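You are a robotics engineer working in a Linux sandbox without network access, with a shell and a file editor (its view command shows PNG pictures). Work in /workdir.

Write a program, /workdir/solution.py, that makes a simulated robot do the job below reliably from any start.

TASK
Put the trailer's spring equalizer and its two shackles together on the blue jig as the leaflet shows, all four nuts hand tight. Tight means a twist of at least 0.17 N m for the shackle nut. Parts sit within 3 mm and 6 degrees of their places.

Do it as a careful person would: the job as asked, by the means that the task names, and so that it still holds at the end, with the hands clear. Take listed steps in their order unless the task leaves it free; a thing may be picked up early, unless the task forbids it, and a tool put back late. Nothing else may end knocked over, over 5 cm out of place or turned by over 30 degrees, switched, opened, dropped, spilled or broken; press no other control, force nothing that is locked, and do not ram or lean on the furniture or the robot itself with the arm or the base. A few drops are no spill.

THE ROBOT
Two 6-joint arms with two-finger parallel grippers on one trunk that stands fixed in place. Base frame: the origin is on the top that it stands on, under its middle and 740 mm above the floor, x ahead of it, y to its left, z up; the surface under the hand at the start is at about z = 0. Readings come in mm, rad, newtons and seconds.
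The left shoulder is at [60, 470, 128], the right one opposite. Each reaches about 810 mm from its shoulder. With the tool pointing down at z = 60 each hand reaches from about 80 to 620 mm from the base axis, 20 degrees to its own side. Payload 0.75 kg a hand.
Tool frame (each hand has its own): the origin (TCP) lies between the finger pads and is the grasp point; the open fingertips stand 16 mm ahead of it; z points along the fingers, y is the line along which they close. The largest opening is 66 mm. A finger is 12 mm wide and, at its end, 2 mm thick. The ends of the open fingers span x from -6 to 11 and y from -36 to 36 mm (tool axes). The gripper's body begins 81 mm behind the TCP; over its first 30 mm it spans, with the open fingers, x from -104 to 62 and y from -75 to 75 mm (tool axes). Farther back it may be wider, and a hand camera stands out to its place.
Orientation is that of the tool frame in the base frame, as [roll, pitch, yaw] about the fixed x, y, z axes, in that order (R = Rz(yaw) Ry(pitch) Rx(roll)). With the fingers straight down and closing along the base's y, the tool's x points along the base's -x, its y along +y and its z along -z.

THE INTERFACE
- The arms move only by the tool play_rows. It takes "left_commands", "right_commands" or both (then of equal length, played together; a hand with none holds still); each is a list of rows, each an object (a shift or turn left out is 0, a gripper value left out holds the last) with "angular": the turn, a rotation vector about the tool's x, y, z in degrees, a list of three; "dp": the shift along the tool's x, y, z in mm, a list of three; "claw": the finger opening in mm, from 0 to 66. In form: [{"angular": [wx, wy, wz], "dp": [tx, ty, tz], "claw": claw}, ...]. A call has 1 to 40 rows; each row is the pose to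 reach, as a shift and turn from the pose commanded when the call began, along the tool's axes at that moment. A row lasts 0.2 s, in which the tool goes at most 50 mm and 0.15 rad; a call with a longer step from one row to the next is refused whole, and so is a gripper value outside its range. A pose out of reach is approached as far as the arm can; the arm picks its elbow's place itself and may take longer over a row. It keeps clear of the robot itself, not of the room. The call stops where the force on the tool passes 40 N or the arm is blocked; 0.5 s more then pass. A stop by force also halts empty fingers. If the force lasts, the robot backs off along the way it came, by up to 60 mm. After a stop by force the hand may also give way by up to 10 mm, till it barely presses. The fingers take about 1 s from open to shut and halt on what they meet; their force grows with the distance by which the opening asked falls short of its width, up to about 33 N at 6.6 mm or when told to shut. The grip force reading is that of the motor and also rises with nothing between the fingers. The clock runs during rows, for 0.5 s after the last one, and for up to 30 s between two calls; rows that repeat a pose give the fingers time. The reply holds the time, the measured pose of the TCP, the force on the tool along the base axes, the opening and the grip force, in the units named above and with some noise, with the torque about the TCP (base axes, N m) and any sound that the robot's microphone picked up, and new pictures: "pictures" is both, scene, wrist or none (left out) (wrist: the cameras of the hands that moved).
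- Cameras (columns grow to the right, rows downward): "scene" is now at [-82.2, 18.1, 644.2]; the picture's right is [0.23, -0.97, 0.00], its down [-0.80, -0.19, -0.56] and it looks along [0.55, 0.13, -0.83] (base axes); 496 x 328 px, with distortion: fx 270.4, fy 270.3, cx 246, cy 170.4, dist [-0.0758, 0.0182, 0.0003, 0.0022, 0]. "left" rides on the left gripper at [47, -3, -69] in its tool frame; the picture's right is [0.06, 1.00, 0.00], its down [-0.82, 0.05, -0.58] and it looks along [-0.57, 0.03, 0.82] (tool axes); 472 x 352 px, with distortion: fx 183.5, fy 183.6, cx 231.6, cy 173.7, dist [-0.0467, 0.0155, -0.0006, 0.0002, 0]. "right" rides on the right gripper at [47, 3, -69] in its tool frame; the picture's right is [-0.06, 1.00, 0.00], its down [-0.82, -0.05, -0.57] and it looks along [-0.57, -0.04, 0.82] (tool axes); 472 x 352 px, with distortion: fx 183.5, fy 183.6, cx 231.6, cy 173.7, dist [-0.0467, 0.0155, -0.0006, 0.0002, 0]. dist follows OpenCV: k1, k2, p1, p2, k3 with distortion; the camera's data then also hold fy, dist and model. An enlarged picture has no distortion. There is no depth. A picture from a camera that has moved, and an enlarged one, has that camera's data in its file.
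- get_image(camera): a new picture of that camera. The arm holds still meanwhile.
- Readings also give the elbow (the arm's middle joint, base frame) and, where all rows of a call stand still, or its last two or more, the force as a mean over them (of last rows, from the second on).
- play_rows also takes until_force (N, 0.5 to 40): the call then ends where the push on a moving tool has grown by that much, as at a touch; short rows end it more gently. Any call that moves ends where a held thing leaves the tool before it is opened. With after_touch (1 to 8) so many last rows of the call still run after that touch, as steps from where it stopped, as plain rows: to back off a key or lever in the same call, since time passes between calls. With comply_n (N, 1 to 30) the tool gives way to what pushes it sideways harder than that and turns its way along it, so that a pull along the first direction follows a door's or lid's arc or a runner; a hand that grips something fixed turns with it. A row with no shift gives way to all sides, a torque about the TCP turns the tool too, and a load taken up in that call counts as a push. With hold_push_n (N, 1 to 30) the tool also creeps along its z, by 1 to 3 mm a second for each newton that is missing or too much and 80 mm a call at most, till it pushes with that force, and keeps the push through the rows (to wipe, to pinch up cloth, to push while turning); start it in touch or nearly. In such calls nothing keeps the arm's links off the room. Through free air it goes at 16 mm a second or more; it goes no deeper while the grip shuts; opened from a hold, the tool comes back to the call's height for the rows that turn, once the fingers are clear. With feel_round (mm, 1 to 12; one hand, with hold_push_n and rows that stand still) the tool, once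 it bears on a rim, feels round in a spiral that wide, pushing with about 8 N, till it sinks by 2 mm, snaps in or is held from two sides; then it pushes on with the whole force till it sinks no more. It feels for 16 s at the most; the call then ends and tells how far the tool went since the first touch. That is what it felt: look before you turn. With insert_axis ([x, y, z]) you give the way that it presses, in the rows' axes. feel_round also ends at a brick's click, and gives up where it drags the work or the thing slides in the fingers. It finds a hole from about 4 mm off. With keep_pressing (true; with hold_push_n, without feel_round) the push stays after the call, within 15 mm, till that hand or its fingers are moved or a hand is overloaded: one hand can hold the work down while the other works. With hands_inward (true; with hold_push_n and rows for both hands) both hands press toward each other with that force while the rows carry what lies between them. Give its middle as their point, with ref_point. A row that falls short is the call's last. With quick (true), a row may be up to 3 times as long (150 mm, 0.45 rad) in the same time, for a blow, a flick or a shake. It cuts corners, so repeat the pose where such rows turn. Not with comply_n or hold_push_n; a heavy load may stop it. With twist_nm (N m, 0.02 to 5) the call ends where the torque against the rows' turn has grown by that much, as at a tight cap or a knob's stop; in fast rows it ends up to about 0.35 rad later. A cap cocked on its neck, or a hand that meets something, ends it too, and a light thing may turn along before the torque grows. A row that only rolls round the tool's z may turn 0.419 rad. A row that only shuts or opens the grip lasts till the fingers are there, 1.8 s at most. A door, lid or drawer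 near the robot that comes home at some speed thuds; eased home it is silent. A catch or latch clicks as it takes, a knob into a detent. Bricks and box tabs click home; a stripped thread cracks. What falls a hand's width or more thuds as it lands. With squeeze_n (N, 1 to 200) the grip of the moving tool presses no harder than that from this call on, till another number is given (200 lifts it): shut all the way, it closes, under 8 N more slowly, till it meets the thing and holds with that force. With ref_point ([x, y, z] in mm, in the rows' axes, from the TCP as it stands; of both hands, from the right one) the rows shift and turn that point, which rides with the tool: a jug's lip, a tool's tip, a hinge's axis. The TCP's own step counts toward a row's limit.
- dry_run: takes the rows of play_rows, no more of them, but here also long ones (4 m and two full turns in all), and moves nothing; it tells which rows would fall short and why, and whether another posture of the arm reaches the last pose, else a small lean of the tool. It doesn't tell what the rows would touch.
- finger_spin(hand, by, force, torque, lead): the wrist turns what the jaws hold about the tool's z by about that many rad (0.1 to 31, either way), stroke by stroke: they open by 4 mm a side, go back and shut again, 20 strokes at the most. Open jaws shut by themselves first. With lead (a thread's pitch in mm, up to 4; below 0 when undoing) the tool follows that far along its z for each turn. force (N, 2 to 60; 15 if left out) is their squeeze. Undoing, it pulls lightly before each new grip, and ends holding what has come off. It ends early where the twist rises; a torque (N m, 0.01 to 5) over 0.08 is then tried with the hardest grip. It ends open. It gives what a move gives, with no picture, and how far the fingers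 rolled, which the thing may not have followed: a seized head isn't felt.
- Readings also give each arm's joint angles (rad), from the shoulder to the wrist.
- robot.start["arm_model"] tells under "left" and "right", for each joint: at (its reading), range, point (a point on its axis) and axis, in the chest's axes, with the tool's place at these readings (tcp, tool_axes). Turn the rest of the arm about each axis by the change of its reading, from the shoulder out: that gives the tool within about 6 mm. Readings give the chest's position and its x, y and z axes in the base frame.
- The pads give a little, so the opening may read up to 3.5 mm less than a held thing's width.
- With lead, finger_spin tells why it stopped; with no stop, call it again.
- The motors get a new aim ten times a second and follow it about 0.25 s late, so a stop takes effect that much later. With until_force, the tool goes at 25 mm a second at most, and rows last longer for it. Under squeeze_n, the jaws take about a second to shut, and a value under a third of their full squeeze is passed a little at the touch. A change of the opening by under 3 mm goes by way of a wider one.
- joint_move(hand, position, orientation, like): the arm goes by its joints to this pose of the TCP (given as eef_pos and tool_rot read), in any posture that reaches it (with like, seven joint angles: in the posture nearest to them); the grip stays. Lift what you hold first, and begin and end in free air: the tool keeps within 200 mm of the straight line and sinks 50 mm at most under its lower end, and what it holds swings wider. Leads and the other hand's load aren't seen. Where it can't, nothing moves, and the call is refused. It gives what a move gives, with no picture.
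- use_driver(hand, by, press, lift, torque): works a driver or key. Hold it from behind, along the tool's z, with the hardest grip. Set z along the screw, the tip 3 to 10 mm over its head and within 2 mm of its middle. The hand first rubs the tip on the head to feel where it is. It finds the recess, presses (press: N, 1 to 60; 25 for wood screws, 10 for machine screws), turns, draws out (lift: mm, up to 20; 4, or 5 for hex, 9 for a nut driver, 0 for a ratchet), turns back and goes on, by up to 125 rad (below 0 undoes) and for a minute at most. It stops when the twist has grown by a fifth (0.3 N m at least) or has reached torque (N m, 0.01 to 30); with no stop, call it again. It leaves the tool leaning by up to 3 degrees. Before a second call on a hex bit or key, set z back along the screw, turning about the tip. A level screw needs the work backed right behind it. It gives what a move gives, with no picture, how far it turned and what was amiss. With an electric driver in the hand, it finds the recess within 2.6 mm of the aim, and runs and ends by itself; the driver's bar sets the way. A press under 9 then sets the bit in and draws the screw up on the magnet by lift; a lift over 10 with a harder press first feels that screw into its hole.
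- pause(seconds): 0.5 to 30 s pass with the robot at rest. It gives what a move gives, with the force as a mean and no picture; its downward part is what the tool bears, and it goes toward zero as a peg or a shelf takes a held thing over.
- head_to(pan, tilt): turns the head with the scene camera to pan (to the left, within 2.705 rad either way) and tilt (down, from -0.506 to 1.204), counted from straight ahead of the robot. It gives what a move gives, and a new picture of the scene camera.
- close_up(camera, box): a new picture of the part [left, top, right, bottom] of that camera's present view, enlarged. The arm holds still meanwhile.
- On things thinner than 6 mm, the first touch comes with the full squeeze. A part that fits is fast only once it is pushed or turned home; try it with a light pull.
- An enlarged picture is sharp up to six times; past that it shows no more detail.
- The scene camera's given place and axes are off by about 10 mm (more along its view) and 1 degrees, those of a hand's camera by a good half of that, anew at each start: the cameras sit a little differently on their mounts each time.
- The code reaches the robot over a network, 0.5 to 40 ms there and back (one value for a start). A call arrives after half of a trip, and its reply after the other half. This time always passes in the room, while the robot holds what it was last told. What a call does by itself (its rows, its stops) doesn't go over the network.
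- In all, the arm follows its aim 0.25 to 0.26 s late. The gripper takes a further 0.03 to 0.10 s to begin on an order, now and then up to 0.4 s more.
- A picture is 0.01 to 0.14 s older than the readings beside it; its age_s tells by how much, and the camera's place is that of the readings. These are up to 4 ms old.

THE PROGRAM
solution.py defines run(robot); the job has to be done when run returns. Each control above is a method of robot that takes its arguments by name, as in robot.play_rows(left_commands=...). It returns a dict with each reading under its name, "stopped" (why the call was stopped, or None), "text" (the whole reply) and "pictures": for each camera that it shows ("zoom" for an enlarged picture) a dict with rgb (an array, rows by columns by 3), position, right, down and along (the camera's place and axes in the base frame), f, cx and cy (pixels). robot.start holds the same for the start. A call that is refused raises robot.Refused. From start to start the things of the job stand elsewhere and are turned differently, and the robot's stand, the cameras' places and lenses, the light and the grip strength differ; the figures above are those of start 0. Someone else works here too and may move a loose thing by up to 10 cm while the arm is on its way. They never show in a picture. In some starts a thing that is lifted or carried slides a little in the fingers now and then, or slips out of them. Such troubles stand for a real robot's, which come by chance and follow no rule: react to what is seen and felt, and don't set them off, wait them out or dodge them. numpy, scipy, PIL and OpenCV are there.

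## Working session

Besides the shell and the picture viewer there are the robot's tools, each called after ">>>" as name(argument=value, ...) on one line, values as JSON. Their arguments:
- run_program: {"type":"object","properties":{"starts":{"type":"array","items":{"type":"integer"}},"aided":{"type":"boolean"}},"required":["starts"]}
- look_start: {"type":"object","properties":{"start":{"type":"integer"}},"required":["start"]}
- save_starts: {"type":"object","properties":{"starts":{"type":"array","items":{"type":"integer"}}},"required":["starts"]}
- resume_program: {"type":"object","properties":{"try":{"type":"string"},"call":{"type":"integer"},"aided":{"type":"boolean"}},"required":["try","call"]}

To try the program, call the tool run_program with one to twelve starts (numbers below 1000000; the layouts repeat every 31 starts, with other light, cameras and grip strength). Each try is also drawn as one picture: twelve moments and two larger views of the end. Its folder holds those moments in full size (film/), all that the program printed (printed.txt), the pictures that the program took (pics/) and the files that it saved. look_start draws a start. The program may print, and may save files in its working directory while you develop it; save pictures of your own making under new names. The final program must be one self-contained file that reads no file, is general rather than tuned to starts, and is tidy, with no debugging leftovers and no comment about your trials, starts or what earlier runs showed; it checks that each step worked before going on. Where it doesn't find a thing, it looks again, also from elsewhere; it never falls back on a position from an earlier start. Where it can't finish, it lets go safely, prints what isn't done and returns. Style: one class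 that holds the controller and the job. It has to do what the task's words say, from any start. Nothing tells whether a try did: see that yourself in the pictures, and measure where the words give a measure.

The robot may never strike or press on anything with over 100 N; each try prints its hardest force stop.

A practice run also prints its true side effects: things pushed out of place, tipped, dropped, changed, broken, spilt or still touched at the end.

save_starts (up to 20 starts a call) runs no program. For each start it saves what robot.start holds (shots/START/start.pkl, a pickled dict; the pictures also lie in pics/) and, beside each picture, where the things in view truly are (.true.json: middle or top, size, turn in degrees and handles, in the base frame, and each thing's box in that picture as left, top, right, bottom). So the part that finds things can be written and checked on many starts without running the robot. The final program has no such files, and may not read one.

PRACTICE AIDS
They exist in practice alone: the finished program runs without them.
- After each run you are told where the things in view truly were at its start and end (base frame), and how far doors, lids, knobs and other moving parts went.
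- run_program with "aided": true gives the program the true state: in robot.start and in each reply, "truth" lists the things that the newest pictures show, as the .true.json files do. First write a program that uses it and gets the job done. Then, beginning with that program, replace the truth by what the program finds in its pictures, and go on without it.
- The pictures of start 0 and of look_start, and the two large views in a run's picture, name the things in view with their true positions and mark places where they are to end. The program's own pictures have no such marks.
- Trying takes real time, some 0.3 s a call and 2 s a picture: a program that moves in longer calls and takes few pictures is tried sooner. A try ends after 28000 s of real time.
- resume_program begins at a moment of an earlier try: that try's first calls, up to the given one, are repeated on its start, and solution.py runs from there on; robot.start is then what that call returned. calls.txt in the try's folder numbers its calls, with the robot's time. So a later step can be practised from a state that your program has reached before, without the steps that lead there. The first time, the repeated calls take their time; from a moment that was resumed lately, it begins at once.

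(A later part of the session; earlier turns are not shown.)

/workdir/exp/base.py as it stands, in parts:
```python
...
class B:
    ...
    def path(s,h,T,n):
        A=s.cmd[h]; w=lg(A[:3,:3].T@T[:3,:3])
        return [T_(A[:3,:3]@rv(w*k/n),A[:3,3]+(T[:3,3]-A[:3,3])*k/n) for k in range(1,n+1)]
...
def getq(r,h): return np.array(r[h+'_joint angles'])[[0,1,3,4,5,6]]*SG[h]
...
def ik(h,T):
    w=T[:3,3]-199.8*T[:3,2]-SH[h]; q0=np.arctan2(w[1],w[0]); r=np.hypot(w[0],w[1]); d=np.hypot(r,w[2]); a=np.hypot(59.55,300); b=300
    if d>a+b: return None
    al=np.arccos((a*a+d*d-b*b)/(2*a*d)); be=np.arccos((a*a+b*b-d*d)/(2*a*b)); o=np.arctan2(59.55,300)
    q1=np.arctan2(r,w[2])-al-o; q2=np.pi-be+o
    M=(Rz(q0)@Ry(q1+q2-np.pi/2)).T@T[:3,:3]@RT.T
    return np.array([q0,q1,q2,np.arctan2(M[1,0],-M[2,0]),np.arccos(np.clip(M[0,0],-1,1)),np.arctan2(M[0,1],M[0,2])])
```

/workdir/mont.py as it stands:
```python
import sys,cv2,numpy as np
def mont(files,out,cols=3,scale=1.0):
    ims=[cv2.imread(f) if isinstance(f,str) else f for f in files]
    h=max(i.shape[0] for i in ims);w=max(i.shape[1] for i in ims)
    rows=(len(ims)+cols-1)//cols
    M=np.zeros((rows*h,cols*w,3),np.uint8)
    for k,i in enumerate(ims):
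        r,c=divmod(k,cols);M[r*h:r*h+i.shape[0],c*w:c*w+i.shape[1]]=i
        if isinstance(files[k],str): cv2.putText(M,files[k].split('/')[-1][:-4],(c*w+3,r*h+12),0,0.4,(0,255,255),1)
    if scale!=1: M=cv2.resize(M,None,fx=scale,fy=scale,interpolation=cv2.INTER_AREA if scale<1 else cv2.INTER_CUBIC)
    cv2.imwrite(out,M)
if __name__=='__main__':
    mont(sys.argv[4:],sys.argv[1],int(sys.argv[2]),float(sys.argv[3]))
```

```bash
cd /workdir && python3 - <<'EOF'
import sys; sys.path.insert(0,'/workdir/exp')
from base import *
from mont import mont
np.set_printoptions(precision=1,suppress=True,linewidth=170)
L=pickle.load(open('runs/005_start2/log.pkl','rb'))
for h in ('right',):
  print(h)
  for l in L:
    if l['tag']=='move' and abs(l['cmd'][h][1,3])<300:
        r=l['r']; qc=ik(h,l['cmd'][h]); q=getq(r,h)
        print((q-qc)*1000,np.array(r[h+'_eef_pos'])-l['cmd'][h][:3,3],r[h+'_ft_force'],r[h+'_width'],r[h+'_grip_force'])
for s in (2,5):
 L=pickle.load(open(f'runs/005_start{s}/log.pkl','rb'))
 for h in ('right','left'):
  for j in range(6):
    ls=[l for l in L if l['tag']=='fr%d'%j]
    q0=ik(h,ls[-1]['cmd'][h])
    if h=='right' and s==2: print('cmd',j,np.array([(ik(h,l['cmd'][h])-q0)[j]*1000 for l in ls]).round().astype(int))
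    print(h[:3],j,np.array([(getq(l['r'],h)-q0)[j]*1000 for l in ls]).round().astype(int))
L=pickle.load(open('runs/005_start2/log.pkl','rb'))
ims=[list(l['r']['pictures'].values())[0]['rgb'][...,::-1] for l in L if l['tag'] in('img:right','jig:right')][:6]+[list(l['r']['pictures'].values())[0]['rgb'][...,::-1] for l in L if l['tag'] in('fing:right',)][2:]
mont(ims,'pics/a.png',3)
EOF
```

```text
right
[ -2.    2.6   1.6 -11.   16.9   8.4] [-0.6 -4.1 -2.2] [-8.3, -11.2, -2.1] 66.0 0.1
[ -1.6  -1.6  12.4 -13.6  -5.3  -0.5] [ 2.  -2.6 -2.7] [-10.4, -17.6, -8.2] 66.0 0.1
[  5.4  -0.7   1.  -14.9   2.1   7.8] [-0.2 -1.  -1.6] [-15.6, -14.7, -6.3] 66.0 0.1
[-0.4 -2.8 12.9 -8.3 -5.4 -3.6] [ 1.  -2.4 -2.4] [-7.1, -15.6, -4.4] 66.0 0.0
[  6.2   0.2   2.9 -14.2   1.    9.5] [-0.5 -0.8 -2.1] [-13.5, -14.4, -8.7] 66.0 0.0
[  2.4  36.3 -10.4  -8.8   9.7   5.7] [  2.1   0.9 -15.4] [11.3, 15.9, 3.2] 66.0 0.1
[  5.2   2.6   2.6 -15.3  -2.4  -5. ] [ 0.5 -0.3 -3.1] [-9.4, -12.7, -4.7] 66.0 0.2
[  2.7  41.8 -16.6  -9.7  13.2   3.6] [  2.1   1.3 -17.3] [14.0, 19.8, 5.8] 66.0 0.1
[ -0.2   5.5  -9.1 -15.    5.9   1.8] [ 2.7 -1.  -0.8] [4.6, 6.0, 6.8] 66.0 0.1
[  1.9  40.6  -7.  -12.7   7.1   9.4] [  2.    1.5 -19.2] [12.0, 21.2, 5.8] 66.0 0.0
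[ 5.3 34.5 -3.3 -7.6  3.4  1.2] [ -0.2   1.6 -17. ] [7.2, 11.7, 0.2] 66.0 0.0
[  4.3   1.8  -5.2 -11.2  -1.1  -6.6] [1.3 0.8 0.3] [-2.5, -2.5, 0.7] 66.0 0.0
[  7.3   3.8  -1.  -12.4   1.    4.5] [-0.9  0.6 -1.9] [-13.8, -19.2, -7.5] 66.0 0.0
[  3.8  14.7 -23.8  -9.4  18.   -3.6] [-0.4  0.3 -1.5] [-0.6, 1.0, 2.7] 66.0 0.0
[  4.2  45.  -17.9  -7.8  13.8   1. ] [  0.9   2.6 -18.8] [15.1, 22.0, 7.5] 66.0 0.1
[   16.9   289.3  -562.9  -281.4   384.1 -1298.3] [ 40.5 -20.7   0.6] [-4.5, -5.1, -1.0] 66.0 0.0
[ -21.3  227.  -425.4  116.5  284.9  713.7] [-9.3  8.  -5. ] [4.5, 6.1, -3.0] 66.0 0.1
[  -65.4   179.7  -436.7  -134.1   392.2 -1749.7] [ 44.2 -45.3  28.5] [10.6, 13.4, 1.5] 66.0 0.1
[  84.3  405.5 -900.6 -202.9  443.4  679.8] [33.8 51.8 45.1] [-5.3, -6.3, -2.0] 66.0 0.0
[   2.3  436.6 -834.2 -192.1  610.8 -608.1] [37.3 -8.4  7.6] [0.4, 0.6, -0.2] 66.0 0.1
[  75.2  480.1 -978.  -217.1  703.6  593. ] [16.2 19.6 27.2] [-4.0, -4.1, -0.5] 66.0 0.0
[  36.6  472.6 -851.7  -44.4  533.1  292.6] [12.6 36.8 -1.9] [4.4, 7.2, -2.2] 66.0 0.0
[  36.6  451.6 -825.7  -44.4  515.1  292.6] [12.9 37.1  2.4] [7.3, 11.2, 0.0] 66.0 0.1
[  36.6  434.6 -855.7  -42.4  534.1  294.6] [11.8 35.7 19.2] [-4.9, -6.2, -0.9] 43.9 0.0
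[  36.6  437.6 -858.7  -42.4  534.1  295.6] [11.9 36.1 19.3] [-5.5, -4.7, -0.4] 22.1 0.0
[  36.6  443.6 -871.7  -42.4  541.1  295.6] [12.  35.9 19.4] [-3.0, -5.0, 0.5] 0.0 18.3
[  79.2  176.4 -360.   -17.   283.   375.8] [-6.5 43.2 26.1] [-10.4, -14.7, -7.2] 66.0 0.0
cmd 0 [  2   4   6   8  12  16  14  12  10   8   6   4   0  -4  -8 -16 -14 -12 -10  -8  -4   0]
rig 0 [80 80 82 84 87 91 91 91 91 91 91 89 85 82 77 68 66 66 68 68 73 77]
cmd 1 [  2   4   6   8  12  16  14  12  10   8   6   4   0  -4  -8 -16 -14 -12 -10  -8  -4   0]
rig 1 [183 183 183 183 183 184 184 184 186 186 186 186 186 186 186 186 186 186 186 184 184 184]
cmd 2 [  2   4   6   8  12  16  14  12  10   8   6   4   0  -4  -8 -16 -14 -12 -10  -8  -4   0]
rig 2 [-369 -363 -362 -358 -355 -344 -344 -346 -346 -348 -353 -355 -360 -363 -372 -384 -384 -384 -383 -383 -381 -379]
cmd 3 [  6  12  18  24  36  48  42  36  30  24  18  12   0 -12 -24 -48 -42 -36 -30 -24 -12   0]
rig 3 [-14  -5   2   3  19  26  26  24  17  10  10   2 -10 -19 -31 -52 -54 -47 -47 -40 -28 -16]
cmd 4 [  6  12  18  24  36  48  42  36  30  24  18  12   0 -12 -24 -48 -42 -36 -30 -24 -12   0]
rig 4 [290 292 295 301 311 322 325 325 325 315 302 302 292 281 271 248 247 247 261 261 269 280]
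cmd 5 [  6  12  18  24  36  48  42  36  30  24  18  12   0 -12 -24 -48 -42 -36 -30 -24 -12   0]
rig 5 [376 376 379 393 400 416 416 411 411 402 397 390 377 362 353 325 325 330 334 341 358 365]
lef 0 [  4   4   4   7  11  16  16  16  16  14  11   9   5  -2  -3 -12 -12 -12 -12 -12  -9  -3]
lef 1 [-9 -9 -9 -9 -9 -9 -7 -7 -7 -7 -7 -7 -7 -7 -7 -7 -7 -7 -7 -7 -7 -7]
lef 2 [ 5  5 10 12 12 21 21 21 19 17 17 16 10  5  5 -5 -5 -5 -5 -5  0  0]
lef 3 [ -2   2   9  14  28  40  40  33  26  24  17  12  -2 -10 -24 -51 -51 -45 -44 -31 -17  -5]
lef 4 [ -2   5  16  16  25  40  44  37  30  25  21  19   2  -7 -28 -40 -47 -45 -38 -30 -23  -9]
lef 5 [  3   5  12  19  31  45  45  42  36  28  19  19   5 -11 -18 -42 -44 -40 -40 -23 -16  -4]
rig 0 [ 96  99  99 101 105 108 110 110 108 106 103 103  99  98  94  87  85  85  85  85  91  94]
rig 1 [177 177 177 177 177 177 177 179 179 179 179 179 179 179 179 179 179 179 179 179 179 179]
rig 2 [-365 -363 -360 -355 -351 -339 -339 -339 -342 -344 -346 -349 -358 -365 -376 -377 -377 -379 -379 -379 -370 -363]
rig 3 [-12  -5   0   5  14  28  28  26  19  19  12   3 -10 -17 -24 -44 -44 -44 -42 -38 -26 -14]
rig 4 [301 304 304 318 323 339 334 334 322 322 313 311 299 288 274 255 254 255 257 262 280 295]
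rig 5 [454 456 461 468 484 500 500 493 487 482 477 473 456 447 433 409 409 414 414 421 437 451]
lef 0 [  5   5   5   5   9  12  14  12  12  11   7   5   2  -2  -5 -12 -14 -14 -14 -10  -7  -5]
lef 1 [-7 -7 -6 -6 -4  0  0  1  1  1  1  1  1  1  1  1  1  0  0  0  0  0]
lef 2 [  3   3   3   3   9  14  16  16  16  16  16  12  10   9  -5 -12 -12 -12 -11  -5  -5  -5]
lef 3 [  3   3  12  19  31  44  44  37  35  28  21  12   5  -9 -21 -44 -44 -44 -35 -24 -10   2]
lef 4 [  2  12  12  25  35  42  45  40  37  35  25  19  -3  -7 -28 -44 -45 -42 -31 -31 -23  -7]
lef 5 [  2   7  12  15  26  38  40  33  33  28  22  14   0  -9 -19 -46 -46 -42 -42 -28 -18  -7]
```

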